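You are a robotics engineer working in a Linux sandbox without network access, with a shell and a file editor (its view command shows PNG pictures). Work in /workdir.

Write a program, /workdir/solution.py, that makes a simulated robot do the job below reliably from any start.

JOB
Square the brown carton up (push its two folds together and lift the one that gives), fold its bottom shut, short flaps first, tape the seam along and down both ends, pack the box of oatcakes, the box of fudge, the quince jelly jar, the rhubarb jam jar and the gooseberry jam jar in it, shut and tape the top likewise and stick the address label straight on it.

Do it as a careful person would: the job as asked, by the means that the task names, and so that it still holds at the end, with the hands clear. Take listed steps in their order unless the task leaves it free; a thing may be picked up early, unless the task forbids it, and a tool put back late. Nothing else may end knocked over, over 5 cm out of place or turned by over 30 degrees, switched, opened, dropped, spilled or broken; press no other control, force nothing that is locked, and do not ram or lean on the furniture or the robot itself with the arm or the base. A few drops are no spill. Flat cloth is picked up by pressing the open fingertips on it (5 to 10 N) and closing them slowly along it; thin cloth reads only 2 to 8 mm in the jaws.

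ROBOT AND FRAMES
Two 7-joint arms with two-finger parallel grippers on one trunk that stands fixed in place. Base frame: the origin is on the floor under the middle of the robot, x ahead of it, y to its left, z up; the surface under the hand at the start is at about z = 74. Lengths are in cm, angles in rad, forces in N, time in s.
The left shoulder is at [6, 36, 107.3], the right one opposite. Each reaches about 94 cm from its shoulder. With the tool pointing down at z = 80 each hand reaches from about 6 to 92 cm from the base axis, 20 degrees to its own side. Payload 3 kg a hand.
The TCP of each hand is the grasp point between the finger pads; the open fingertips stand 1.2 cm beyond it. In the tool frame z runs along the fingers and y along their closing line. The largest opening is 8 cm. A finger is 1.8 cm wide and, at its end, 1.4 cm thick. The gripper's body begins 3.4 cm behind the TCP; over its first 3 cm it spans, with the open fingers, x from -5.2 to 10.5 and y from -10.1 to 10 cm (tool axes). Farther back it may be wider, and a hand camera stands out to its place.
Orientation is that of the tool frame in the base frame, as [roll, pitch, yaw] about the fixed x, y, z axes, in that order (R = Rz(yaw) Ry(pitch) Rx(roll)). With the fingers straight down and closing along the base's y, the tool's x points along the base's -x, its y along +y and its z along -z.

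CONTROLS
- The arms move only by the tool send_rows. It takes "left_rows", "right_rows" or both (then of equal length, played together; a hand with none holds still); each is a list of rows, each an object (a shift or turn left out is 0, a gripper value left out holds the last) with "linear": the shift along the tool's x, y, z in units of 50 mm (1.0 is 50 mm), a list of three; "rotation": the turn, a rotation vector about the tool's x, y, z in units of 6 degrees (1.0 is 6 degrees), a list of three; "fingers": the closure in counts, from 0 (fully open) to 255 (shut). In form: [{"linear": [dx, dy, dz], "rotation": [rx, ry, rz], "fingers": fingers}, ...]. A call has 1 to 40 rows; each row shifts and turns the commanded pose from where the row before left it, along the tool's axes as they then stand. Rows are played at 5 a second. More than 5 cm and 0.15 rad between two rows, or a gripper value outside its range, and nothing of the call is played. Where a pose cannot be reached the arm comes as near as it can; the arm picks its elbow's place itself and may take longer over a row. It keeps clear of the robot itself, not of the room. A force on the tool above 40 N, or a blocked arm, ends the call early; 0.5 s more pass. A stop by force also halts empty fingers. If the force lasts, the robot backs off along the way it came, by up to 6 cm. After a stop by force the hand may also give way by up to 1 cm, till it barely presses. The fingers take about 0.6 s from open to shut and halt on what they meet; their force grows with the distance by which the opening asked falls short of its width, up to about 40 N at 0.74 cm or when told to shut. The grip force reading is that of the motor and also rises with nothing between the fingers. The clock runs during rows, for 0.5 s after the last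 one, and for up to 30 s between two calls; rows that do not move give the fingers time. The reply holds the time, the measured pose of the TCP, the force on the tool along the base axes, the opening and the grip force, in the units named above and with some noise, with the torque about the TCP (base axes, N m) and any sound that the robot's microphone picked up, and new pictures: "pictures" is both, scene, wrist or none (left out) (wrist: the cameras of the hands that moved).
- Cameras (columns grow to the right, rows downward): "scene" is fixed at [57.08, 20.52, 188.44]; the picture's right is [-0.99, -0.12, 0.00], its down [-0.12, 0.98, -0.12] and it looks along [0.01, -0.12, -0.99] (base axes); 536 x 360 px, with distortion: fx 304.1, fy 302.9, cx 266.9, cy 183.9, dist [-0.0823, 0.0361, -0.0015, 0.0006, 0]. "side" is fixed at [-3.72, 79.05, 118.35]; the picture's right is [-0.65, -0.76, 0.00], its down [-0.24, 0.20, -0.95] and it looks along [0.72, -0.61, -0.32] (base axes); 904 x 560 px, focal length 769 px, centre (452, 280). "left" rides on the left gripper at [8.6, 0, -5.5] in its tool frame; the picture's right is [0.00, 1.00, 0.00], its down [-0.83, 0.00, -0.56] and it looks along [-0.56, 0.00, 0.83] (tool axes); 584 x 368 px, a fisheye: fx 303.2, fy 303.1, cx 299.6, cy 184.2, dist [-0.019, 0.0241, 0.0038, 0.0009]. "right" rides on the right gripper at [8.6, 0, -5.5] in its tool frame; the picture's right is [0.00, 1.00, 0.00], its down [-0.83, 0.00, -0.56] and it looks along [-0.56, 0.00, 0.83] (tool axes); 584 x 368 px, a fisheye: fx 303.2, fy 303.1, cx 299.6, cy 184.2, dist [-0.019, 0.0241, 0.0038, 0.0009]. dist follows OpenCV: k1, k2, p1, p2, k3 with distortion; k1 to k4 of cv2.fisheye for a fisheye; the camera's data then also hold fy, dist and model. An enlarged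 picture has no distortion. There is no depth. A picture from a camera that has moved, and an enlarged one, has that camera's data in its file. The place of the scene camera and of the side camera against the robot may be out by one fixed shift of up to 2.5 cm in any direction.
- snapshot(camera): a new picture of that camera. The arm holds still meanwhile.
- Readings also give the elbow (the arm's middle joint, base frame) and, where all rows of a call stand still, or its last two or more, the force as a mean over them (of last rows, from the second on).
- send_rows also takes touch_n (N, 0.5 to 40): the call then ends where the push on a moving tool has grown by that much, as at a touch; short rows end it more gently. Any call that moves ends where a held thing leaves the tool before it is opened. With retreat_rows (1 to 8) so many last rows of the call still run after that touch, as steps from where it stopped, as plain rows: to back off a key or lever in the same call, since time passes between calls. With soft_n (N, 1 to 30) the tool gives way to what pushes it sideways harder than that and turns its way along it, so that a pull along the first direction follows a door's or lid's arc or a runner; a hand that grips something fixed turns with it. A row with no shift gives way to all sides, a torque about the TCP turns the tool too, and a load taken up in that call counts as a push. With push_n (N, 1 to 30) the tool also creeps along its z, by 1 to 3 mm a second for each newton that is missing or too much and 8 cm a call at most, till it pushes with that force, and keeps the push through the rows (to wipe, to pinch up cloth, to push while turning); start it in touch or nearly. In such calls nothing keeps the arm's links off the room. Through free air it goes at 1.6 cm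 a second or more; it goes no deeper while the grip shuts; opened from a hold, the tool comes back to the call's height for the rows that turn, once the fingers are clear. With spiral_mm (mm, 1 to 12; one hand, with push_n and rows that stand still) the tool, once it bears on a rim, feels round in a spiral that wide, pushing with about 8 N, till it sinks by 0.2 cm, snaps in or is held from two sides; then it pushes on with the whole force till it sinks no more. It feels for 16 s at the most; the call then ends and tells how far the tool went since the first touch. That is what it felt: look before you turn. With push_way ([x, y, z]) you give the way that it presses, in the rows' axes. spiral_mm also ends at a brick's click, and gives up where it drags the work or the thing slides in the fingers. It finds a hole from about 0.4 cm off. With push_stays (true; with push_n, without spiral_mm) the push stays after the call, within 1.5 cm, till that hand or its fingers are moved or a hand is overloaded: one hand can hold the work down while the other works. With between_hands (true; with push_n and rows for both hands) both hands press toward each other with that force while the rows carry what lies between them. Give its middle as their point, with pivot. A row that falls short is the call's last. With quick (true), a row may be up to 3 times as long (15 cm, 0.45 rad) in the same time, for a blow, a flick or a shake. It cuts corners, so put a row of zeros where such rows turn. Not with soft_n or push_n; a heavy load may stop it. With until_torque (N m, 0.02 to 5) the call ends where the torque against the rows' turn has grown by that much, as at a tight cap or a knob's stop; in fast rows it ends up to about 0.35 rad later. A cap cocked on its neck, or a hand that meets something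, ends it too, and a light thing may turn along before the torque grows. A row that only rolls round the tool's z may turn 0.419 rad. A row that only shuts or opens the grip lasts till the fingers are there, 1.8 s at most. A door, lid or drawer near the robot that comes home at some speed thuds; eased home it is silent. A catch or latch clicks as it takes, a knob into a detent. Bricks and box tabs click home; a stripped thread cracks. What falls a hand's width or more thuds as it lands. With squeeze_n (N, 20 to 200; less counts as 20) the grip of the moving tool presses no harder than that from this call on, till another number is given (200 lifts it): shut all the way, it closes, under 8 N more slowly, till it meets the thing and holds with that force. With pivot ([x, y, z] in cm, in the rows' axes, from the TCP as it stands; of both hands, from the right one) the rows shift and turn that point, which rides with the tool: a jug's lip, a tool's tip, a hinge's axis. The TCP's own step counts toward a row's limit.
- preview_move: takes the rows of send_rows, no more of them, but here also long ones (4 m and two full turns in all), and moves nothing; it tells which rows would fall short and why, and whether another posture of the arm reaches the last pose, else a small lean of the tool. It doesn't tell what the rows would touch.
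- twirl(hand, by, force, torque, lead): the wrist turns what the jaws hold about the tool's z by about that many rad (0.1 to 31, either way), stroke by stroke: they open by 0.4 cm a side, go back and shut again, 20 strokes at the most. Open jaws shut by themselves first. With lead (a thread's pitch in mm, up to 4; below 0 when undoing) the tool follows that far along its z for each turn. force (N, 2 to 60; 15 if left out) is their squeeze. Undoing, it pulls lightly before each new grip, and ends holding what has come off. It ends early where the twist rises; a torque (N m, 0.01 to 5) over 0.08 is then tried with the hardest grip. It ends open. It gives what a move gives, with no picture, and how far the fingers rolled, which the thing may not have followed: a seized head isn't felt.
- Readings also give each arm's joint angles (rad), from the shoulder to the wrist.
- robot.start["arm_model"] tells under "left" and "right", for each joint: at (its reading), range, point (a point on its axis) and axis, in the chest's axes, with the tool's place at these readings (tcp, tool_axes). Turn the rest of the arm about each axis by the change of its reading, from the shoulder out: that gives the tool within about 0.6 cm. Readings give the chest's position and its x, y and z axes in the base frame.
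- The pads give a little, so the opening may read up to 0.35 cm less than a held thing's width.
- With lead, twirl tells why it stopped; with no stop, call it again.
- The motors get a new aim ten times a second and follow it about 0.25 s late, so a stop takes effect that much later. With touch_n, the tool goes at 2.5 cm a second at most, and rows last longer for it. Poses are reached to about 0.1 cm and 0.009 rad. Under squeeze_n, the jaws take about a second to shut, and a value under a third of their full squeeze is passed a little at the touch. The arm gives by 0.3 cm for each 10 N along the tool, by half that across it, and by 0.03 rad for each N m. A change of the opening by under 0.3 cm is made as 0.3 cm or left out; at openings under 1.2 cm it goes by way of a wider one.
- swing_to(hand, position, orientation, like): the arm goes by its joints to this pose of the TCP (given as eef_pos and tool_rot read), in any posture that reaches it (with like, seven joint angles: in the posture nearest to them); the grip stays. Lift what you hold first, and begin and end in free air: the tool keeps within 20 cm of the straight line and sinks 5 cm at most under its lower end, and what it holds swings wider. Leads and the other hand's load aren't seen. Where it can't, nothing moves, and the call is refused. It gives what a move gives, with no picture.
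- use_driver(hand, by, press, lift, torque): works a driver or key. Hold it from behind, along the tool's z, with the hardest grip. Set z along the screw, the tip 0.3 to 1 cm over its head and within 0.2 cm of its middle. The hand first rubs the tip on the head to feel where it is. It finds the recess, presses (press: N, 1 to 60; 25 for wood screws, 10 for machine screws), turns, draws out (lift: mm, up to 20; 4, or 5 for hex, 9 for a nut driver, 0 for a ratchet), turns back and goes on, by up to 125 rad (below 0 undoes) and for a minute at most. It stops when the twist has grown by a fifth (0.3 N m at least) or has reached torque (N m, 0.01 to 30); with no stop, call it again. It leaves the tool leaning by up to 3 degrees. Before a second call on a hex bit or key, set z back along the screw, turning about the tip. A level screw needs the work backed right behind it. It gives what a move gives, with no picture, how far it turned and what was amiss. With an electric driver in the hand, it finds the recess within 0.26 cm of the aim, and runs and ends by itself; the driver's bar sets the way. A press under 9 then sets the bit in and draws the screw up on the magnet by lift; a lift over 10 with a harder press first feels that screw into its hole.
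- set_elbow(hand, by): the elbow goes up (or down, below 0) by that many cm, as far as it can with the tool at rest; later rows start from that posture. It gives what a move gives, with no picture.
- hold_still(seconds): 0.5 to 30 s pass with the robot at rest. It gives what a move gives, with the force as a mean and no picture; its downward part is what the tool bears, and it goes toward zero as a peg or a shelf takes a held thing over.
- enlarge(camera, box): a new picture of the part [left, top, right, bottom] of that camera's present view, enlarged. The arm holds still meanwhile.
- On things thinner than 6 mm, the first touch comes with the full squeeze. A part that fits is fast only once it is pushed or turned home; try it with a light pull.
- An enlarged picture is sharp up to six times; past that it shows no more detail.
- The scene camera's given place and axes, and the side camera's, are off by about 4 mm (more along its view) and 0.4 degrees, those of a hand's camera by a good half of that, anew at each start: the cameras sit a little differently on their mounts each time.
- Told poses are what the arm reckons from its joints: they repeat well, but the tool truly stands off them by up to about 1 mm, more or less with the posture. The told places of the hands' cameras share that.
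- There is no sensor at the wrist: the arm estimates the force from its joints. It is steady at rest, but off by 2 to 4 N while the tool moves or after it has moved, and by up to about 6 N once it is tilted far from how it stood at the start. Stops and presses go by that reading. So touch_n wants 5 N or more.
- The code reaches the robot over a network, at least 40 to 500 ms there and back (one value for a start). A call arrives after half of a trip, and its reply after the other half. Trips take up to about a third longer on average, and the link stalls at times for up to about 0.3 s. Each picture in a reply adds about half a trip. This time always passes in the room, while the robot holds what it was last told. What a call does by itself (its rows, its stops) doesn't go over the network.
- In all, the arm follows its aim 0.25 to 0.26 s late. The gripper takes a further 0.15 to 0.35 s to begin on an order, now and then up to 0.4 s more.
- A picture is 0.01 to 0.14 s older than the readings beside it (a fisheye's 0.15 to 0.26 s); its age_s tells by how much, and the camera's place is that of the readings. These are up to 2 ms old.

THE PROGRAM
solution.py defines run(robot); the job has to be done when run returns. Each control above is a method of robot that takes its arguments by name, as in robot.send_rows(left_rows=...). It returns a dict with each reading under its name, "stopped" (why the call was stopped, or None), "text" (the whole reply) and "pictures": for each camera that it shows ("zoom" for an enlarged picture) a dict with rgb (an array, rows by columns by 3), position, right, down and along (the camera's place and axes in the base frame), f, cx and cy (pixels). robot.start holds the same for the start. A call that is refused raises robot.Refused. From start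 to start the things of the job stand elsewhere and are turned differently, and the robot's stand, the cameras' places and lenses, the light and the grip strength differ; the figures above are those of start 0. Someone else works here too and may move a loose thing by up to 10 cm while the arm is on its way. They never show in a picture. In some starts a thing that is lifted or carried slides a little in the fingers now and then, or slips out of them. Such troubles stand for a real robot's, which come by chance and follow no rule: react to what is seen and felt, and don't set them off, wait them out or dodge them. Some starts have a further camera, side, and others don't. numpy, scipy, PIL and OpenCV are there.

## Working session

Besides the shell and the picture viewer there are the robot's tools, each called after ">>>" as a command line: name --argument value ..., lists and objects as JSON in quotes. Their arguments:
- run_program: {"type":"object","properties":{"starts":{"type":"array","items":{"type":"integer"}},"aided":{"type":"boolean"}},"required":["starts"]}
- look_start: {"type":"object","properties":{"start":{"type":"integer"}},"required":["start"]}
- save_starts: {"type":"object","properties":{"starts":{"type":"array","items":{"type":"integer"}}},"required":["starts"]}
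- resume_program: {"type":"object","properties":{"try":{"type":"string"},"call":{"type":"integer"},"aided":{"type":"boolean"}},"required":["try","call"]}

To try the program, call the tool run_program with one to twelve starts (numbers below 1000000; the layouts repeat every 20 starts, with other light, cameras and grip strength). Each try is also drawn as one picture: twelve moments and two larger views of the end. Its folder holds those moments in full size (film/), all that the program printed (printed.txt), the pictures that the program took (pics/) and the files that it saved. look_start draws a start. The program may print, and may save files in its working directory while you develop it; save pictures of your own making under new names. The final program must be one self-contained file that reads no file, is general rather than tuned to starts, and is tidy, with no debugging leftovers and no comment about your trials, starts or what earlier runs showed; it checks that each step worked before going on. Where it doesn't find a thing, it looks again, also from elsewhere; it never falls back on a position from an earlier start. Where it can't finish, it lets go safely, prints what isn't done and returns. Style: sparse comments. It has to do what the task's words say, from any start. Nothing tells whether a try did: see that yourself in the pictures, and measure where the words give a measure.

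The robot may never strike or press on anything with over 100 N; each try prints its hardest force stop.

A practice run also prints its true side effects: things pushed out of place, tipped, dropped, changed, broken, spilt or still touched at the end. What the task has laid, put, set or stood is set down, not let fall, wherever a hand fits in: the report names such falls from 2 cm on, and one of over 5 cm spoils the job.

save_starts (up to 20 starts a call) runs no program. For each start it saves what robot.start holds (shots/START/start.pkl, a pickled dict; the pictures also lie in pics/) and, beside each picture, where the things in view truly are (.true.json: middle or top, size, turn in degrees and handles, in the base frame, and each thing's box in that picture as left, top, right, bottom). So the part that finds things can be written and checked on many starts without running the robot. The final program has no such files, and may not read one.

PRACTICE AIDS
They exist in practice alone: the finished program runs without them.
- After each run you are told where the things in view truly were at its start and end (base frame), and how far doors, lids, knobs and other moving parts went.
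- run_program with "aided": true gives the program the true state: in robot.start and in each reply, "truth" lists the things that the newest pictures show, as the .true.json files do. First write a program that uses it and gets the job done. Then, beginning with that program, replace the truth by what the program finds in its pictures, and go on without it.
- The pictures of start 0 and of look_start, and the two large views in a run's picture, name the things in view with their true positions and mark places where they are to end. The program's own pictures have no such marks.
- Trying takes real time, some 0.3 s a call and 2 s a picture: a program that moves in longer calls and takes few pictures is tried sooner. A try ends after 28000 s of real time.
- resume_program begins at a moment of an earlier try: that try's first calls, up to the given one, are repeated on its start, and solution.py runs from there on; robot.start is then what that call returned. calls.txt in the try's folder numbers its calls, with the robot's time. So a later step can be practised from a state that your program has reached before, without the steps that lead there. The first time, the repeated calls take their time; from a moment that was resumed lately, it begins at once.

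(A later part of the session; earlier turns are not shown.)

>>> run_program --starts '[140,141,142,143,144,145,146,147,148,149]'

```text
start 140: the program ran to its end; ended at 860 s after 442 calls; force stops 0; side effects: none; picture: runs/088_start140/film.png
truly, at the start (base frame, cm): brown carton middle [63.1, 11.4, 74.2], turned -83.0 degrees; box of oatcakes middle [69.7, 50.8, 77.4], turned -41.0 degrees; brown carton inside top [58.9, 10.9, 81.3], turned -83.0 degrees; box of fudge middle [69.3, 39.6, 77.1], turned -41.0 degrees; quince jelly jar middle [55.1, 37.6, 77.5], turned -41.0 degrees; rhubarb jam jar middle [62.6, 32.5, 77.5], turned -41.0 degrees; gooseberry jam jar middle [61.0, 44.4, 77.5], turned -41.0 degrees; address label middle [59.2, -40.1, 81.5], turned -104.0 degrees; brown carton back bottom flap middle [56.6, -3.5, 75.1], turned to 0.0 degrees (shut 90.0, open 0.0); brown carton right bottom flap middle [57.4, -6.5, 74.4], turned to -0.0 degrees (shut 90.0, open 0.0); brown carton front bottom flap middle [54.8, 10.3, 74.2], turned to 0.0 degrees (shut 90.0, open 0.0); brown carton back wall middle [64.9, -2.4, 75.1], turned to 178.0 degrees (shut 90.0, open 0.0); brown carton left bottom flap middle [54.8, 13.4, 74.8], turned to 0.0 degrees (shut 90.0, open 0.0); brown carton right wall middle [65.3, -5.5, 74.4], turned to 2.0 degrees (shut 90.0, open 0.0); brown carton left wall middle [62.7, 14.4, 74.8], turned to 2.0 degrees (shut 90.0, open 0.0); brown carton back top flap middle [73.2, -1.4, 75.1], turned to 0.0 degrees (shut 90.0, open 0.0)
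truly, at the end (base frame, cm): brown carton middle [55.8, 11.8, 79.0], turned -4.0 degrees; box of oatcakes middle [50.9, 0.1, 77.7], turned 177.0 degrees; brown carton inside top [55.3, 4.6, 74.8], turned -4.0 degrees; box of fudge middle [60.8, -0.2, 77.5], turned -85.0 degrees; quince jelly jar middle [61.6, 6.0, 77.8], turned -41.0 degrees; rhubarb jam jar middle [55.8, 6.4, 77.4], turned -40.0 degrees; gooseberry jam jar middle [50.0, 6.8, 77.8], turned -84.0 degrees; address label middle [54.8, 1.9, 84.0], turned -95.0 degrees; brown carton front top flap middle [55.6, 8.2, 83.8], turned to 90.3 degrees (shut 90.0, open 0.0); brown carton back top flap middle [55.6, 1.0, 83.8], turned to 90.3 degrees (shut 90.0, open 0.0); brown carton left top flap middle [49.0, 5.2, 83.4], turned to 89.9 degrees (shut 90.0, open 0.0); brown carton right top flap middle [62.2, 4.0, 83.4], turned to 89.9 degrees (shut 90.0, open 0.0); brown carton back wall middle [55.3, -2.6, 79.0], turned to 92.1 degrees (shut 90.0, open 0.0); brown carton left wall middle [45.4, 5.3, 79.0], turned to 87.9 degrees (shut 90.0, open 0.0); brown carton right wall middle [65.7, 3.9, 79.0], turned to 87.9 degrees (shut 90.0, open 0.0); brown carton front bottom flap middle [55.6, 8.2, 74.2], turned to 90.0 degrees (shut 90.0, open 0.0)
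truly, parts that move: brown carton back bottom flap turns from 90 (shut) to 0 (open) degrees: 0 at the start, -1.9 to 90.3 on the way, 90 at the end; brown carton right bottom flap turns from 90 (shut) to 0 (open) degrees: -0 at the start, -0 to 103.9 on the way, 89.7 at the end; brown carton front bottom flap turns from 90 (shut) to 0 (open) degrees: 0 at the start, -1.2 to 90.3 on the way, 90 at the end; brown carton back wall turns from 90 (shut) to 0 (open) degrees: 178 at the start, 45.7 to 178 on the way, 92.1 at the end; brown carton left bottom flap turns from 90 (shut) to 0 (open) degrees: 0 at the start, 0 to 102.2 on the way, 89.7 at the end; brown carton right wall turns from 90 (shut) to 0 (open) degrees: 2 at the start, 2 to 134.3 on the way, 87.9 at the end; brown carton left wall turns from 90 (shut) to 0 (open) degrees: 2 at the start, 2 to 134.3 on the way, 87.9 at the end; brown carton back top flap turns from 90 (shut) to 0 (open) degrees: 0 at the start, -135.4 to 90.3 on the way, 90.3 at the end

start 141: the program ran to its end; ended at 791 s after 439 calls; force stops 0; side effects: none; picture: runs/088_start141/film.png
truly, at the start (base frame, cm): brown carton middle [45.9, 12.6, 74.2], turned -91.0 degrees; box of oatcakes middle [54.0, 37.0, 77.4], turned -143.0 degrees; brown carton inside top [41.7, 12.7, 81.3], turned -91.0 degrees; box of fudge middle [43.1, 39.8, 77.1], turned -143.0 degrees; quince jelly jar middle [44.2, 54.1, 77.5], turned -143.0 degrees; rhubarb jam jar middle [37.6, 47.9, 77.5], turned -143.0 degrees; gooseberry jam jar middle [49.6, 46.9, 77.5], turned -143.0 degrees; address label middle [49.3, -38.8, 81.5], turned -99.0 degrees; carton leaflet middle [75.7, 7.0, 87.3], turned -91.0 degrees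; brown carton back top flap middle [53.9, -1.6, 75.1], turned to 0.0 degrees (shut 90.0, open 0.0); brown carton front top flap middle [54.2, 12.4, 74.2], turned to 0.0 degrees (shut 90.0, open 0.0); brown carton back wall middle [45.5, -1.4, 75.1], turned to 178.0 degrees (shut 90.0, open 0.0); preserves tray middle [46.3, 43.8, 74.5], turned -143.0 degrees; brown carton left top flap middle [53.9, 15.4, 74.8], turned to 0.0 degrees (shut 90.0, open 0.0); brown carton left wall middle [45.9, 15.6, 74.8], turned to 2.0 degrees (shut 90.0, open 0.0); red tape gun middle [47.5, -24.3, 76.9], turned 0.0 degrees
truly, at the end (base frame, cm): brown carton middle [48.5, 16.0, 79.0], turned -4.0 degrees; box of oatcakes middle [43.4, 4.4, 77.7], turned 174.0 degrees; brown carton inside top [48.0, 8.9, 74.8], turned -4.0 degrees; box of fudge middle [53.2, 3.9, 77.5], turned -87.0 degrees; quince jelly jar middle [53.9, 10.2, 77.8], turned -143.0 degrees; rhubarb jam jar middle [48.1, 10.7, 77.4], turned -142.0 degrees; gooseberry jam jar middle [43.0, 11.1, 77.8], turned 173.0 degrees; address label middle [47.5, 6.1, 84.0], turned -94.0 degrees; brown carton back top flap middle [48.3, 5.2, 83.8], turned to 90.3 degrees (shut 90.0, open 0.0); brown carton front top flap middle [48.3, 12.4, 83.8], turned to 90.3 degrees (shut 90.0, open 0.0); brown carton right top flap middle [54.9, 8.2, 83.4], turned to 90.0 degrees (shut 90.0, open 0.0); brown carton left top flap middle [41.7, 9.4, 83.4], turned to 89.9 degrees (shut 90.0, open 0.0); brown carton back wall middle [48.0, 1.6, 79.0], turned to 92.2 degrees (shut 90.0, open 0.0); brown carton right wall middle [58.4, 8.1, 79.0], turned to 87.8 degrees (shut 90.0, open 0.0); brown carton left wall middle [38.1, 9.5, 79.0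], turned to 87.8 degrees (shut 90.0, open 0.0); brown carton back bottom flap middle [48.3, 5.2, 74.2], turned to 90.0 degrees (shut 90.0, open 0.0)
truly, parts that move: brown carton back top flap turns from 90 (shut) to 0 (open) degrees: 0 at the start, -137.2 to 90.3 on the way, 90.3 at the end; brown carton front top flap turns from 90 (shut) to 0 (open) degrees: 0 at the start, -136.5 to 90.3 on the way, 90.3 at the end; brown carton back wall turns from 90 (shut) to 0 (open) degrees: 178 at the start, 45 to 178 on the way, 92.2 at the end; brown carton left top flap turns from 90 (shut) to 0 (open) degrees: 0 at the start, 0 to 102.7 on the way, 89.9 at the end; brown carton left wall turns from 90 (shut) to 0 (open) degrees: 2 at the start, 2 to 135 on the way, 87.8 at the end; brown carton left bottom flap turns from 90 (shut) to 0 (open) degrees: 0 at the start, 0 to 102.5 on the way, 89.7 at the end; brown carton back bottom flap turns from 90 (shut) to 0 (open) degrees: 0 at the start, -1.7 to 90.4 on the way, 90 at the end; brown carton right top flap turns from 90 (shut) to 0 (open) degrees: -0 at the start, -0 to 102.2 on the way, 90 at the end

start 142: the program ran to its end; ended at 816 s after 438 calls; force stops 0; side effects: none; picture: runs/088_start142/film.png
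truly, at the start (base frame, cm): brown carton middle [50.9, 13.8, 74.2], turned -86.0 degrees; box of oatcakes middle [46.9, 48.2, 77.4], turned 68.0 degrees; brown carton inside top [46.7, 13.5, 81.3], turned -86.0 degrees; box of fudge middle [57.7, 51.3, 77.1], turned 68.0 degrees; quince jelly jar middle [64.0, 38.5, 77.5], turned 68.0 degrees; rhubarb jam jar middle [66.5, 47.2, 77.5], turned 68.0 degrees; gooseberry jam jar middle [55.7, 41.9, 77.5], turned 68.0 degrees; address label middle [53.1, -40.1, 81.5], turned -107.0 degrees; carton leaflet middle [85.0, -2.4, 87.3], turned -93.0 degrees; brown carton back top flap middle [60.1, 0.3, 75.1], turned to 0.0 degrees (shut 90.0, open 0.0); preserves tray middle [56.9, 46.3, 74.5], turned 68.0 degrees; brown carton back wall middle [51.7, -0.2, 75.1], turned to 178.0 degrees (shut 90.0, open 0.0); brown carton right wall middle [51.9, -3.2, 74.4], turned to 2.0 degrees (shut 90.0, open 0.0); red tape gun middle [55.6, -24.9, 76.9], turned 1.0 degrees; brown carton front top flap middle [59.3, 14.3, 74.2], turned to 0.0 degrees (shut 90.0, open 0.0); brown carton left top flap middle [58.7, 17.3, 74.8], turned to 0.0 degrees (shut 90.0, open 0.0)
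truly, at the end (base frame, cm): brown carton middle [54.2, 16.3, 79.0], turned -4.0 degrees; box of oatcakes middle [49.0, 4.8, 77.7], turned -8.0 degrees; brown carton inside top [53.6, 9.1, 74.8], turned -4.0 degrees; box of fudge middle [58.8, 4.3, 77.5], turned 94.0 degrees; quince jelly jar middle [59.2, 10.7, 77.8], turned 69.0 degrees; rhubarb jam jar middle [53.7, 11.0, 77.4], turned 69.0 degrees; gooseberry jam jar middle [48.4, 11.4, 77.8], turned 25.0 degrees; address label middle [53.8, 6.3, 84.0], turned -94.0 degrees; brown carton back top flap middle [53.9, 5.5, 83.8], turned to 90.3 degrees (shut 90.0, open 0.0); brown carton front top flap middle [53.9, 12.7, 83.8], turned to 90.3 degrees (shut 90.0, open 0.0); brown carton right top flap middle [60.5, 8.5, 83.4], turned to 90.0 degrees (shut 90.0, open 0.0); brown carton left top flap middle [47.3, 9.7, 83.4], turned to 90.0 degrees (shut 90.0, open 0.0); brown carton back wall middle [53.7, 1.9, 79.0], turned to 92.4 degrees (shut 90.0, open 0.0); brown carton right wall middle [64.1, 8.4, 79.0], turned to 87.6 degrees (shut 90.0, open 0.0); brown carton left wall middle [43.8, 9.8, 79.0], turned to 87.6 degrees (shut 90.0, open 0.0); brown carton back bottom flap middle [53.9, 5.5, 74.2], turned to 90.0 degrees (shut 90.0, open 0.0)
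truly, parts that move: brown carton back top flap turns from 90 (shut) to 0 (open) degrees: 0 at the start, -135.7 to 90.3 on the way, 90.3 at the end; brown carton back wall turns from 90 (shut) to 0 (open) degrees: 178 at the start, 45 to 178 on the way, 92.4 at the end; brown carton right wall turns from 90 (shut) to 0 (open) degrees: 2 at the start, 2 to 135 on the way, 87.6 at the end; brown carton front top flap turns from 90 (shut) to 0 (open) degrees: 0 at the start, -136.8 to 90.3 on the way, 90.3 at the end; brown carton left top flap turns from 90 (shut) to 0 (open) degrees: 0 at the start, 0 to 102.6 on the way, 90 at the end; brown carton back bottom flap turns from 90 (shut) to 0 (open) degrees: 0 at the start, -1.7 to 90.3 on the way, 90 at the end; brown carton left bottom flap turns from 90 (shut) to 0 (open) degrees: 0 at the start, 0 to 101.8 on the way, 89.7 at the end; brown carton left wall turns from 90 (shut) to 0 (open) degrees: 2 at the start, 2 to 135 on the way, 87.6 at the end

start 143: the program ran to its end; ended at 785 s after 435 calls; force stops 0; side effects: none; picture: runs/088_start143/film.png
truly, at the start (base frame, cm): brown carton middle [66.2, 1.9, 74.2], turned -114.0 degrees; box of oatcakes middle [79.1, 26.8, 77.4], turned -170.0 degrees; brown carton inside top [62.3, 3.6, 81.3], turned -114.0 degrees; box of fudge middle [70.6, 34.2, 77.1], turned -170.0 degrees; quince jelly jar middle [78.0, 46.5, 77.5], turned -170.0 degrees; rhubarb jam jar middle [69.3, 43.8, 77.5], turned -170.0 degrees; gooseberry jam jar middle [79.6, 37.6, 77.5], turned -169.0 degrees; address label middle [62.1, -49.6, 81.5], turned -103.0 degrees; brown carton right bottom flap middle [52.0, -10.4, 74.4], turned to -0.0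 degrees (shut 90.0, open 0.0); brown carton back bottom flap middle [52.8, -7.5, 75.1], turned to 0.0 degrees (shut 90.0, open 0.0); brown carton back wall middle [60.5, -10.9, 75.1], turned to 178.0 degrees (shut 90.0, open 0.0); brown carton back top flap middle [68.2, -14.2, 75.1], turned to 0.0 degrees (shut 90.0, open 0.0); brown carton front bottom flap middle [58.5, 5.3, 74.2], turned to 0.0 degrees (shut 90.0, open 0.0); brown carton left bottom flap middle [60.0, 7.9, 74.8], turned to 0.0 degrees (shut 90.0, open 0.0); red tape gun middle [64.9, -35.1, 76.9], turned 0.0 degrees; brown carton left wall middle [67.4, 4.7, 74.8], turned to 2.0 degrees (shut 90.0, open 0.0)
truly, at the end (base frame, cm): brown carton middle [58.6, 11.5, 79.0], turned -4.0 degrees; box of oatcakes middle [53.5, -0.2, 77.7], turned 176.0 degrees; brown carton inside top [58.2, 4.4, 74.8], turned -4.0 degrees; box of fudge middle [63.7, -0.4, 77.5], turned -85.0 degrees; quince jelly jar middle [64.2, 6.1, 77.8], turned -153.0 degrees; rhubarb jam jar middle [58.4, 6.4, 77.4], turned -169.0 degrees; gooseberry jam jar middle [53.4, 6.7, 77.8], turned 27.0 degrees; address label middle [58.0, 1.3, 84.0], turned -94.0 degrees; brown carton back top flap middle [58.5, 0.7, 83.8], turned to 90.3 degrees (shut 90.0, open 0.0); brown carton front top flap middle [58.4, 8.0, 83.8], turned to 90.3 degrees (shut 90.0, open 0.0); brown carton right top flap middle [65.1, 3.8, 83.4], turned to 89.9 degrees (shut 90.0, open 0.0); brown carton left top flap middle [51.9, 4.9, 83.4], turned to 89.9 degrees (shut 90.0, open 0.0); brown carton back wall middle [58.3, -2.8, 79.0], turned to 92.3 degrees (shut 90.0, open 0.0); brown carton right wall middle [68.6, 3.7, 79.0], turned to 87.7 degrees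 (shut 90.0, open 0.0); brown carton left wall middle [48.3, 5.0, 79.0], turned to 87.7 degrees (shut 90.0, open 0.0); brown carton back bottom flap middle [58.5, 0.7, 74.2], turned to 90.0 degrees (shut 90.0, open 0.0)
truly, parts that move: brown carton right bottom flap turns from 90 (shut) to 0 (open) degrees: -0 at the start, -0 to 104.1 on the way, 89.7 at the end; brown carton back bottom flap turns from 90 (shut) to 0 (open) degrees: 0 at the start, -2 to 90.1 on the way, 90 at the end; brown carton back wall turns from 90 (shut) to 0 (open) degrees: 178 at the start, 45 to 178 on the way, 92.3 at the end; brown carton back top flap turns from 90 (shut) to 0 (open) degrees: 0 at the start, -135.8 to 90.3 on the way, 90.3 at the end; brown carton front bottom flap turns from 90 (shut) to 0 (open) degrees: 0 at the start, -1.5 to 90.1 on the way, 90 at the end; brown carton left bottom flap turns from 90 (shut) to 0 (open) degrees: 0 at the start, 0 to 101.5 on the way, 89.7 at the end; brown carton left wall turns from 90 (shut) to 0 (open) degrees: 2 at the start, 2 to 135 on the way, 87.7 at the end; brown carton right top flap turns from 90 (shut) to 0 (open) degrees: -0 at the start, -0 to 103.5 on the way, 89.9 at the end

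start 144: the program ran to its end; ended at 847 s after 449 calls; force stops 0; side effects: none; picture: runs/088_start144/film.png
truly, at the start (base frame, cm): brown carton middle [64.7, 17.0, 74.2], turned -107.0 degrees; box of oatcakes middle [87.2, 42.6, 77.4], turned -138.0 degrees; brown carton inside top [60.6, 18.2, 81.3], turned -107.0 degrees; box of fudge middle [76.1, 44.3, 77.1], turned -138.0 degrees; quince jelly jar middle [75.9, 58.6, 77.5], turned -138.0 degrees; rhubarb jam jar middle [69.9, 51.8, 77.5], turned -138.0 degrees; gooseberry jam jar middle [82.0, 52.0, 77.5], turned -138.0 degrees; address label middle [66.6, -35.5, 81.5], turned -91.0 degrees; brown carton back top flap middle [68.6, 1.2, 75.1], turned to 0.0 degrees (shut 90.0, open 0.0); brown carton right top flap middle [67.4, -1.6, 74.4], turned to -0.0 degrees (shut 90.0, open 0.0); brown carton back wall middle [60.6, 3.6, 75.1], turned to 178.0 degrees (shut 90.0, open 0.0); brown carton right wall middle [59.7, 0.7, 74.4], turned to 2.0 degrees (shut 90.0, open 0.0); brown carton right bottom flap middle [52.1, 3.1, 74.4], turned to -0.0 degrees (shut 90.0, open 0.0); brown carton back bottom flap middle [52.6, 6.0, 75.1], turned to 0.0 degrees (shut 90.0, open 0.0); red tape gun middle [67.2, -21.0, 76.9], turned 2.0 degrees; brown carton front top flap middle [72.7, 14.5, 74.2], turned to 0.0 degrees (shut 90.0, open 0.0)
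truly, at the end (base frame, cm): brown carton middle [57.2, 22.4, 79.0], turned -3.0 degrees; box of oatcakes middle [52.6, 10.7, 77.7], turned 174.0 degrees; brown carton inside top [56.9, 15.3, 74.8], turned -3.0 degrees; box of fudge middle [62.4, 10.7, 77.5], turned -81.0 degrees; quince jelly jar middle [63.0, 16.8, 77.8], turned -120.0 degrees; rhubarb jam jar middle [57.1, 17.0, 77.4], turned -136.0 degrees; gooseberry jam jar middle [51.0, 17.2, 77.8], turned 59.0 degrees; address label middle [56.5, 12.6, 84.0], turned -92.0 degrees; brown carton front top flap middle [57.1, 18.9, 83.8], turned to 90.3 degrees (shut 90.0, open 0.0); brown carton back top flap middle [57.2, 11.6, 83.8], turned to 90.3 degrees (shut 90.0, open 0.0); brown carton left top flap middle [50.5, 15.7, 83.4], turned to 89.9 degrees (shut 90.0, open 0.0); brown carton right top flap middle [63.7, 14.8, 83.4], turned to 89.9 degrees (shut 90.0, open 0.0); brown carton back wall middle [57.1, 8.1, 79.0], turned to 92.3 degrees (shut 90.0, open 0.0); brown carton left wall middle [47.0, 15.7, 79.0], turned to 87.7 degrees (shut 90.0, open 0.0); brown carton right wall middle [67.3, 14.7, 79.0], turned to 87.7 degrees (shut 90.0, open 0.0); brown carton front bottom flap middle [57.1, 18.9, 74.2], turned to 90.0 degrees (shut 90.0, open 0.0)
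truly, parts that move: brown carton back top flap turns from 90 (shut) to 0 (open) degrees: 0 at the start, -135 to 90.3 on the way, 90.3 at the end; brown carton right top flap turns from 90 (shut) to 0 (open) degrees: -0 at the start, -0 to 102.5 on the way, 89.9 at the end; brown carton back wall turns from 90 (shut) to 0 (open) degrees: 178 at the start, 45.4 to 178 on the way, 92.3 at the end; brown carton right wall turns from 90 (shut) to 0 (open) degrees: 2 at the start, 2 to 134.6 on the way, 87.7 at the end; brown carton right bottom flap turns from 90 (shut) to 0 (open) degrees: -0 at the start, -0 to 103.8 on the way, 89.7 at the end; brown carton back bottom flap turns from 90 (shut) to 0 (open) degrees: 0 at the start, -2.1 to 90.3 on the way, 90 at the end; brown carton front top flap turns from 90 (shut) to 0 (open) degrees: 0 at the start, -135.4 to 90.3 on the way, 90.3 at the end; brown carton left wall turns from 90 (shut) to 0 (open) degrees: 2 at the start, 2 to 134.6 on the way, 87.7 at the end

start 145: the program ran to its end; ended at 964 s after 519 calls; force stops 0; side effects: none; picture: runs/088_start145/film.png
truly, at the start (base frame, cm): brown carton middle [57.3, 6.0, 74.2], turned -85.0 degrees; box of oatcakes middle [54.1, 44.2, 77.4], turned 3.0 degrees; brown carton inside top [53.1, 5.6, 81.3], turned -85.0 degrees; box of fudge middle [61.5, 35.8, 77.1], turned 3.0 degrees; quince jelly jar middle [52.5, 24.6, 77.5], turned 3.0 degrees; rhubarb jam jar middle [61.4, 26.1, 77.5], turned 3.0 degrees; gooseberry jam jar middle [52.1, 33.6, 77.5], turned 3.0 degrees; address label middle [59.2, -43.7, 81.5], turned -89.0 degrees; brown carton back bottom flap middle [50.0, -8.6, 75.1], turned to 0.0 degrees (shut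 90.0, open 0.0); brown carton back wall middle [58.4, -8.0, 75.1], turned to 178.0 degrees (shut 90.0, open 0.0); brown carton front bottom flap middle [48.9, 5.3, 74.2], turned to 0.0 degrees (shut 90.0, open 0.0); brown carton left bottom flap middle [49.1, 8.3, 74.8], turned to 0.0 degrees (shut 90.0, open 0.0); brown carton left wall middle [57.0, 9.0, 74.8], turned to 2.0 degrees (shut 90.0, open 0.0); brown carton back top flap middle [66.7, -7.3, 75.1], turned to 0.0 degrees (shut 90.0, open 0.0); brown carton front top flap middle [65.6, 6.6, 74.2], turned to 0.0 degrees (shut 90.0, open 0.0); brown carton left top flap middle [65.0, 9.6, 74.8], turned to 0.0 degrees (shut 90.0, open 0.0)
truly, at the end (base frame, cm): brown carton middle [56.2, 7.3, 79.0], turned 4.0 degrees; box of oatcakes middle [52.5, -4.8, 77.7], turned -1.0 degrees; brown carton inside top [56.7, 0.1, 74.8], turned 4.0 degrees; box of fudge middle [62.6, -3.6, 77.5], turned 107.0 degrees; quince jelly jar middle [62.0, 2.5, 77.8], turned 3.0 degrees; rhubarb jam jar middle [56.3, 2.1, 77.4], turned 4.0 degrees; gooseberry jam jar middle [50.9, 1.5, 77.8], turned -33.0 degrees; address label middle [57.1, -2.9, 84.0], turned -86.0 degrees; brown carton front top flap middle [56.5, 3.7, 83.8], turned to 90.3 degrees (shut 90.0, open 0.0); brown carton back top flap middle [57.2, -3.5, 83.8], turned to 90.3 degrees (shut 90.0, open 0.0); brown carton left top flap middle [50.2, -0.3, 83.4], turned to 89.9 degrees (shut 90.0, open 0.0); brown carton right top flap middle [63.4, 0.6, 83.4], turned to 89.9 degrees (shut 90.0, open 0.0); brown carton back wall middle [57.5, -7.0, 79.0], turned to 90.8 degrees (shut 90.0, open 0.0); brown carton right wall middle [67.0, 0.9, 79.0], turned to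 89.2 degrees (shut 90.0, open 0.0); brown carton left wall middle [46.7, -0.7, 79.0], turned to 89.2 degrees (shut 90.0, open 0.0); red tape gun middle [57.5, -29.2, 76.9], turned 0.0 degrees
truly, parts that move: brown carton back bottom flap turns from 90 (shut) to 0 (open) degrees: 0 at the start, -1.7 to 90.3 on the way, 90 at the end; brown carton back wall turns from 90 (shut) to 0 (open) degrees: 178 at the start, 45 to 178 on the way, 90.8 at the end; brown carton front bottom flap turns from 90 (shut) to 0 (open) degrees: 0 at the start, -1.5 to 90.3 on the way, 90 at the end; brown carton left bottom flap turns from 90 (shut) to 0 (open) degrees: 0 at the start, 0 to 101.7 on the way, 89.7 at the end; brown carton left wall turns from 90 (shut) to 0 (open) degrees: 2 at the start, 2 to 135 on the way, 89.2 at the end; brown carton back top flap turns from 90 (shut) to 0 (open) degrees: 0 at the start, -134.9 to 90.3 on the way, 90.3 at the end; brown carton front top flap turns from 90 (shut) to 0 (open) degrees: 0 at the start, -135.2 to 90.3 on the way, 90.3 at the end; brown carton left top flap turns from 90 (shut) to 0 (open) degrees: 0 at the start, 0 to 102.3 on the way, 89.9 at the end
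Trying again: stopped in row 7 (right hand): the held thing left the tool.
Trying again: stopped in row 5 (right hand): the held thing left the tool.

start 146: the program ran to its end; ended at 869 s after 439 calls; force stops 0; side effects: none; picture: runs/088_start146/film.png
truly, at the start (base frame, cm): brown carton middle [64.8, 3.3, 74.2], turned -100.0 degrees; box of oatcakes middle [76.0, 37.4, 77.4], turned -81.0 degrees; brown carton inside top [60.6, 4.1, 81.3], turned -100.0 degrees; box of fudge middle [68.5, 29.1, 77.1], turned -81.0 degrees; quince jelly jar middle [56.4, 36.7, 77.5], turned -81.0 degrees; rhubarb jam jar middle [58.9, 28.0, 77.5], turned -81.0 degrees; gooseberry jam jar middle [65.3, 38.2, 77.5], turned -80.0 degrees; address label middle [61.3, -45.9, 81.5], turned -86.0 degrees; brown carton back bottom flap middle [54.0, -8.9, 75.1], turned to 0.0 degrees (shut 90.0, open 0.0); brown carton back wall middle [62.2, -10.5, 75.1], turned to 178.0 degrees (shut 90.0, open 0.0); brown carton front bottom flap middle [56.5, 4.8, 74.2], turned to 0.0 degrees (shut 90.0, open 0.0); brown carton left bottom flap middle [57.5, 7.7, 74.8], turned to 0.0 degrees (shut 90.0, open 0.0); brown carton back top flap middle [70.5, -12.0, 75.1], turned to 0.0 degrees (shut 90.0, open 0.0); brown carton left wall middle [65.3, 6.3, 74.8], turned to 2.0 degrees (shut 90.0, open 0.0); red tape gun middle [60.6, -30.4, 76.9], turned 0.0 degrees; brown carton front top flap middle [73.0, 1.8, 74.2], turned to 0.0 degrees (shut 90.0, open 0.0)
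truly, at the end (base frame, cm): brown carton middle [58.6, 7.6, 79.0], turned -1.0 degrees; box of oatcakes middle [54.1, -4.2, 77.7], turned 176.0 degrees; brown carton inside top [58.4, 0.5, 74.8], turned -1.0 degrees; box of fudge middle [64.1, -4.2, 77.5], turned -84.0 degrees; quince jelly jar middle [64.8, 2.0, 77.8], turned -81.0 degrees; rhubarb jam jar middle [59.0, 2.3, 77.4], turned -81.0 degrees; gooseberry jam jar middle [53.1, 2.4, 77.8], turned -121.0 degrees; address label middle [58.5, -2.3, 84.0], turned -90.0 degrees; brown carton back top flap middle [58.8, -3.2, 83.8], turned to 90.3 degrees (shut 90.0, open 0.0); brown carton front top flap middle [58.5, 4.1, 83.8], turned to 90.3 degrees (shut 90.0, open 0.0); brown carton right top flap middle [65.3, 0.2, 83.4], turned to 89.9 degrees (shut 90.0, open 0.0); brown carton left top flap middle [52.0, 0.7, 83.4], turned to 89.9 degrees (shut 90.0, open 0.0); brown carton back wall middle [58.7, -6.7, 79.0], turned to 92.0 degrees (shut 90.0, open 0.0); brown carton right wall middle [68.8, 0.2, 79.0], turned to 88.0 degrees (shut 90.0, open 0.0); brown carton left wall middle [48.5, 0.7, 79.0], turned to 88.0 degrees (shut 90.0, open 0.0); brown carton back bottom flap middle [58.8, -3.2, 74.2], turned to 90.0 degrees (shut 90.0, open 0.0)
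truly, parts that move: brown carton back bottom flap turns from 90 (shut) to 0 (open) degrees: 0 at the start, -1.9 to 90.4 on the way, 90 at the end; brown carton back wall turns from 90 (shut) to 0 (open) degrees: 178 at the start, 45 to 178 on the way, 92 at the end; brown carton front bottom flap turns from 90 (shut) to 0 (open) degrees: 0 at the start, -0.8 to 90.3 on the way, 90 at the end; brown carton left bottom flap turns from 90 (shut) to 0 (open) degrees: 0 at the start, 0 to 102.1 on the way, 89.7 at the end; brown carton back top flap turns from 90 (shut) to 0 (open) degrees: 0 at the start, -137.3 to 90.3 on the way, 90.3 at the end; brown carton left wall turns from 90 (shut) to 0 (open) degrees: 2 at the start, 2 to 135 on the way, 88 at the end; brown carton front top flap turns from 90 (shut) to 0 (open) degrees: 0 at the start, -132.9 to 90.3 on the way, 90.3 at the end; brown carton right top flap turns from 90 (shut) to 0 (open) degrees: -0 at the start, -0 to 102.7 on the way, 89.9 at the end

start 147: the program ran to its end; ended at 964 s after 450 calls; force stops 0; side effects: none; picture: runs/088_start147/film.png
truly, at the start (base frame, cm): brown carton middle [58.8, 12.9, 74.2], turned -116.0 degrees; box of oatcakes middle [63.5, 36.1, 77.4], turned -156.0 degrees; brown carton inside top [55.1, 14.8, 81.3], turned -116.0 degrees; box of fudge middle [53.6, 41.4, 77.1], turned -156.0 degrees; quince jelly jar middle [58.0, 55.0, 77.5], turned -156.0 degrees; rhubarb jam jar middle [50.2, 50.5, 77.5], turned -156.0 degrees; gooseberry jam jar middle [61.6, 46.8, 77.5], turned -156.0 degrees; address label middle [58.3, -39.0, 81.5], turned -83.0 degrees; brown carton back wall middle [52.8, 0.3, 75.1], turned to 178.0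 degrees (shut 90.0, open 0.0); brown carton back top flap middle [60.3, -3.3, 75.1], turned to 0.0 degrees (shut 90.0, open 0.0); brown carton back bottom flap middle [45.2, 4.0, 75.1], turned to 0.0 degrees (shut 90.0, open 0.0); brown carton right bottom flap middle [44.3, 1.1, 74.4], turned to -0.0 degrees (shut 90.0, open 0.0); brown carton left wall middle [60.2, 15.6, 74.8], turned to 2.0 degrees (shut 90.0, open 0.0); brown carton front top flap middle [66.4, 9.3, 74.2], turned to 0.0 degrees (shut 90.0, open 0.0); brown carton front bottom flap middle [51.3, 16.6, 74.2], turned to 0.0 degrees (shut 90.0, open 0.0); brown carton left top flap middle [67.4, 12.2, 74.8], turned to 0.0 degrees (shut 90.0, open 0.0)
truly, at the end (base frame, cm): brown carton middle [54.4, 14.0, 79.0], turned -1.0 degrees; box of oatcakes middle [50.1, 2.3, 77.7], turned 175.0 degrees; brown carton inside top [54.3, 6.8, 74.8], turned -1.0 degrees; box of fudge middle [59.8, 2.2, 77.5], turned -83.0 degrees; quince jelly jar middle [60.4, 8.2, 77.8], turned -155.0 degrees; rhubarb jam jar middle [54.6, 8.4, 77.4], turned -154.0 degrees; gooseberry jam jar middle [48.8, 8.5, 77.8], turned 162.0 degrees; address label middle [53.8, 4.0, 84.0], turned -93.0 degrees; brown carton back top flap middle [54.8, 3.2, 83.8], turned to 90.3 degrees (shut 90.0, open 0.0); brown carton front top flap middle [54.3, 10.4, 83.8], turned to 90.3 degrees (shut 90.0, open 0.0); brown carton left top flap middle [47.9, 7.1, 83.4], turned to 89.9 degrees (shut 90.0, open 0.0); brown carton right top flap middle [61.2, 6.5, 83.4], turned to 89.9 degrees (shut 90.0, open 0.0); brown carton back wall middle [54.7, -0.4, 79.0], turned to 92.5 degrees (shut 90.0, open 0.0); brown carton left wall middle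 [44.4, 7.0, 79.0], turned to 87.5 degrees (shut 90.0, open 0.0); brown carton right wall middle [64.7, 6.6, 79.0], turned to 87.5 degrees (shut 90.0, open 0.0); brown carton back bottom flap middle [54.8, 3.2, 74.2], turned to 90.0 degrees (shut 90.0, open 0.0)
truly, parts that move: brown carton back wall turns from 90 (shut) to 0 (open) degrees: 178 at the start, 45.1 to 178 on the way, 92.5 at the end; brown carton back top flap turns from 90 (shut) to 0 (open) degrees: 0 at the start, -134.9 to 90.3 on the way, 90.3 at the end; brown carton back bottom flap turns from 90 (shut) to 0 (open) degrees: 0 at the start, -1.9 to 90.3 on the way, 90 at the end; brown carton right bottom flap turns from 90 (shut) to 0 (open) degrees: -0 at the start, -0 to 104 on the way, 89.7 at the end; brown carton left wall turns from 90 (shut) to 0 (open) degrees: 2 at the start, 2 to 134.9 on the way, 87.5 at the end; brown carton front top flap turns from 90 (shut) to 0 (open) degrees: 0 at the start, -135.7 to 90.3 on the way, 90.3 at the end; brown carton front bottom flap turns from 90 (shut) to 0 (open) degrees: 0 at the start, -1.3 to 90.3 on the way, 90 at the end; brown carton left top flap turns from 90 (shut) to 0 (open) degrees: 0 at the start, 0 to 102.6 on the way, 89.9 at the end

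start 148: the program ran to its end; ended at 890 s after 502 calls; force stops 0; side effects: none; picture: runs/088_start148/film.png
truly, at the start (base frame, cm): brown carton middle [61.8, -1.6, 74.2], turned -110.0 degrees; box of oatcakes middle [52.8, 26.4, 77.4], turned 84.0 degrees; brown carton inside top [57.8, -0.2, 81.3], turned -110.0 degrees; box of fudge middle [62.3, 32.4, 77.1], turned 84.0 degrees; quince jelly jar middle [72.0, 21.8, 77.5], turned 84.0 degrees; rhubarb jam jar middle [71.9, 30.9, 77.5], turned 84.0 degrees; gooseberry jam jar middle [63.0, 22.8, 77.5], turned 84.0 degrees; address label middle [64.4, -55.3, 81.5], turned -82.0 degrees; brown carton back wall middle [57.1, -14.8, 75.1], turned to 178.0 degrees (shut 90.0, open 0.0); brown carton back top flap middle [65.0, -17.6, 75.1], turned to 0.0 degrees (shut 90.0, open 0.0); brown carton back bottom flap middle [49.2, -12.0, 75.1], turned to 0.0 degrees (shut 90.0, open 0.0); brown carton right bottom flap middle [48.5, -14.9, 74.4], turned to -0.0 degrees (shut 90.0, open 0.0); brown carton front top flap middle [69.7, -4.5, 74.2], turned to 0.0 degrees (shut 90.0, open 0.0); brown carton left wall middle [62.8, 1.2, 74.8], turned to 2.0 degrees (shut 90.0, open 0.0); brown carton left top flap middle [70.3, -1.5, 74.8], turned to 0.0 degrees (shut 90.0, open 0.0); brown carton front bottom flap middle [53.9, 1.2, 74.2], turned to 0.0 degrees (shut 90.0, open 0.0)
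truly, at the end (base frame, cm): brown carton middle [59.5, 1.9, 79.0], turned 4.0 degrees; box of oatcakes middle [55.8, -10.3, 77.7], turned 3.0 degrees; brown carton inside top [60.0, -5.2, 74.8], turned 4.0 degrees; box of fudge middle [65.5, -9.3, 77.5], turned 103.0 degrees; quince jelly jar middle [65.3, -2.9, 77.8], turned 84.0 degrees; rhubarb jam jar middle [59.8, -3.4, 77.4], turned 85.0 degrees; gooseberry jam jar middle [54.7, -3.8, 77.8], turned 49.0 degrees; address label middle [60.0, -8.2, 84.0], turned -86.0 degrees; brown carton back top flap middle [60.4, -8.8, 83.8], turned to 90.3 degrees (shut 90.0, open 0.0); brown carton front top flap middle [59.7, -1.6, 83.8], turned to 90.3 degrees (shut 90.0, open 0.0); brown carton left top flap middle [53.4, -5.7, 83.4], turned to 89.9 degrees (shut 90.0, open 0.0); brown carton right top flap middle [66.6, -4.8, 83.4], turned to 89.9 degrees (shut 90.0, open 0.0); brown carton back wall middle [60.6, -12.4, 79.0], turned to 90.3 degrees (shut 90.0, open 0.0); brown carton left wall middle [49.9, -6.0, 79.0], turned to 89.7 degrees (shut 90.0, open 0.0); brown carton right wall middle [70.2, -4.5, 79.0], turned to 89.7 degrees (shut 90.0, open 0.0); brown carton back bottom flap middle [60.4, -8.8, 74.2], turned to 90.0 degrees (shut 90.0, open 0.0)
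truly, parts that move: brown carton back wall turns from 90 (shut) to 0 (open) degrees: 178 at the start, 45 to 178 on the way, 90.3 at the end; brown carton back top flap turns from 90 (shut) to 0 (open) degrees: 0 at the start, -136.6 to 90.3 on the way, 90.3 at the end; brown carton back bottom flap turns from 90 (shut) to 0 (open) degrees: 0 at the start, -1.9 to 90.3 on the way, 90 at the end; brown carton right bottom flap turns from 90 (shut) to 0 (open) degrees: -0 at the start, -0 to 104.2 on the way, 89.7 at the end; brown carton front top flap turns from 90 (shut) to 0 (open) degrees: 0 at the start, -137 to 90.3 on the way, 90.3 at the end; brown carton left wall turns from 90 (shut) to 0 (open) degrees: 2 at the start, 2 to 135 on the way, 89.7 at the end; brown carton left top flap turns from 90 (shut) to 0 (open) degrees: 0 at the start, 0 to 102.4 on the way, 89.9 at the end; brown carton front bottom flap turns from 90 (shut) to 0 (open) degrees: 0 at the start, -1.5 to 90.3 on the way, 90 at the end
Trying again: stopped in row 7 (right hand): the held thing left the tool.
Trying again: stopped in row 4 (left hand): the held thing left the tool.

start 149: the program ran to its end; ended at 856 s after 480 calls; force stops 0; side effects: none; picture: runs/088_start149/film.png
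truly, at the start (base frame, cm): brown carton middle [47.7, 1.3, 74.2], turned -87.0 degrees; box of oatcakes middle [47.5, 26.8, 77.4], turned 95.0 degrees; brown carton inside top [43.5, 1.1, 81.3], turned -87.0 degrees; box of fudge middle [55.7, 34.6, 77.1], turned 95.0 degrees; quince jelly jar middle [67.2, 26.1, 77.5], turned 95.0 degrees; rhubarb jam jar middle [65.4, 34.9, 77.5], turned 95.0 degrees; gooseberry jam jar middle [58.2, 25.3, 77.5], turned 95.0 degrees; address label middle [52.8, -50.6, 81.5], turned -92.0 degrees; preserves tray middle [57.3, 29.7, 74.5], turned 95.0 degrees; brown carton back bottom flap middle [40.1, -13.1, 75.1], turned to 0.0 degrees (shut 90.0, open 0.0); brown carton front bottom flap middle [39.3, 0.9, 74.2], turned to 0.0 degrees (shut 90.0, open 0.0); brown carton back wall middle [48.5, -12.6, 75.1], turned to 178.0 degrees (shut 90.0, open 0.0); brown carton left bottom flap middle [39.5, 3.9, 74.8], turned to 0.0 degrees (shut 90.0, open 0.0); brown carton right bottom flap middle [40.6, -16.1, 74.4], turned to -0.0 degrees (shut 90.0, open 0.0); brown carton left wall middle [47.5, 4.4, 74.8], turned to 2.0 degrees (shut 90.0, open 0.0); brown carton right wall middle [48.6, -15.6, 74.4], turned to 2.0 degrees (shut 90.0, open 0.0)
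truly, at the end (base frame, cm): brown carton middle [53.4, 7.4, 79.0], turned -1.0 degrees; box of oatcakes middle [49.2, -4.6, 77.7], turned 0.0 degrees; brown carton inside top [53.2, 0.2, 74.8], turned -1.0 degrees; box of fudge middle [58.7, -4.5, 77.5], turned 95.0 degrees; quince jelly jar middle [59.4, 1.8, 77.8], turned 95.0 degrees; rhubarb jam jar middle [53.6, 2.0, 77.4], turned 95.0 degrees; gooseberry jam jar middle [48.2, 2.0, 77.8], turned 54.0 degrees; address label middle [53.3, -3.0, 84.0], turned -93.0 degrees; brown carton front top flap middle [53.3, 3.8, 83.8], turned to 90.3 degrees (shut 90.0, open 0.0); brown carton back top flap middle [53.7, -3.4, 83.8], turned to 90.3 degrees (shut 90.0, open 0.0); brown carton left top flap middle [46.9, 0.5, 83.4], turned to 89.9 degrees (shut 90.0, open 0.0); brown carton right top flap middle [60.1, -0.1, 83.4], turned to 89.9 degrees (shut 90.0, open 0.0); brown carton back wall middle [53.7, -7.0, 79.0], turned to 92.4 degrees (shut 90.0, open 0.0); brown carton right wall middle [63.7, 0.0, 79.0], turned to 87.6 degrees (shut 90.0, open 0.0); brown carton left wall middle [43.3, 0.4, 79.0], turned to 87.6 degrees (shut 90.0, open 0.0); brown carton front bottom flap middle [53.3, 3.8, 74.2], turned to 90.0 degrees (shut 90.0, open 0.0)
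truly, parts that move: brown carton back bottom flap turns from 90 (shut) to 0 (open) degrees: 0 at the start, -1.7 to 90.3 on the way, 90 at the end; brown carton front bottom flap turns from 90 (shut) to 0 (open) degrees: 0 at the start, -1.5 to 90.3 on the way, 90 at the end; brown carton back wall turns from 90 (shut) to 0 (open) degrees: 178 at the start, 45 to 178 on the way, 92.4 at the end; brown carton left bottom flap turns from 90 (shut) to 0 (open) degrees: 0 at the start, 0 to 102.9 on the way, 89.7 at the end; brown carton right bottom flap turns from 90 (shut) to 0 (open) degrees: -0 at the start, -0 to 104.6 on the way, 89.7 at the end; brown carton left wall turns from 90 (shut) to 0 (open) degrees: 2 at the start, 2 to 135 on the way, 87.6 at the end; brown carton right wall turns from 90 (shut) to 0 (open) degrees: 2 at the start, 2 to 135 on the way, 87.6 at the end; brown carton right top flap turns from 90 (shut) to 0 (open) degrees: -0 at the start, -0 to 103.7 on the way, 89.9 at the end
Trying again: stopped in row 12 (left hand): the arm was blocked (arm near the other arm).
```

View /workdir/runs/088_start145/film.png

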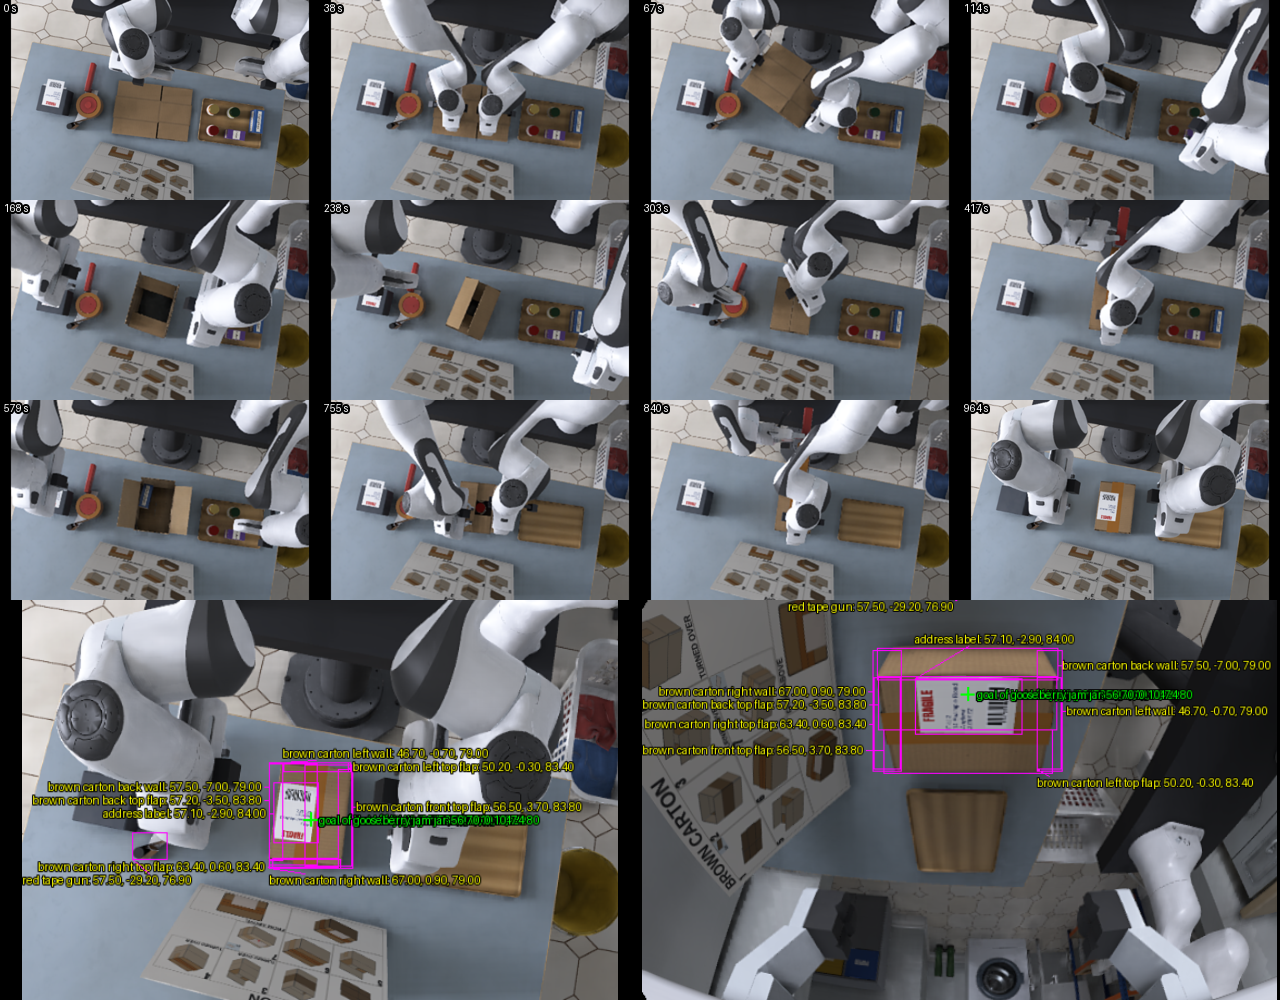

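```bash
cd /workdir; cp solution.py backup/solution_088.py; ls runs/088_start149 runs/088_start149/film; ls runs/088_start149/pics | tail -5; sed -n 1,5p runs/088_start149/calls.txt | cut -c1-300
```

```text
runs/088_start149:
calls.txt
film
film.png
pics
printed.txt
solution.py

runs/088_start149/film:
00_0s.png
01_37s.png
02_64s.png
03_104s.png
04_154s.png
05_216s.png
06_270s.png
07_373s.png
08_517s.png
09_672s.png
10_747s.png
11_856s.png
508_left.png
532_left.json
532_left.png
533_right.json
533_right.png
1 1.2 s send_rows
2 2.6 s swing_to
3 4.2 s swing_to
4 4.3 s snapshot
5 4.5 s snapshot
```

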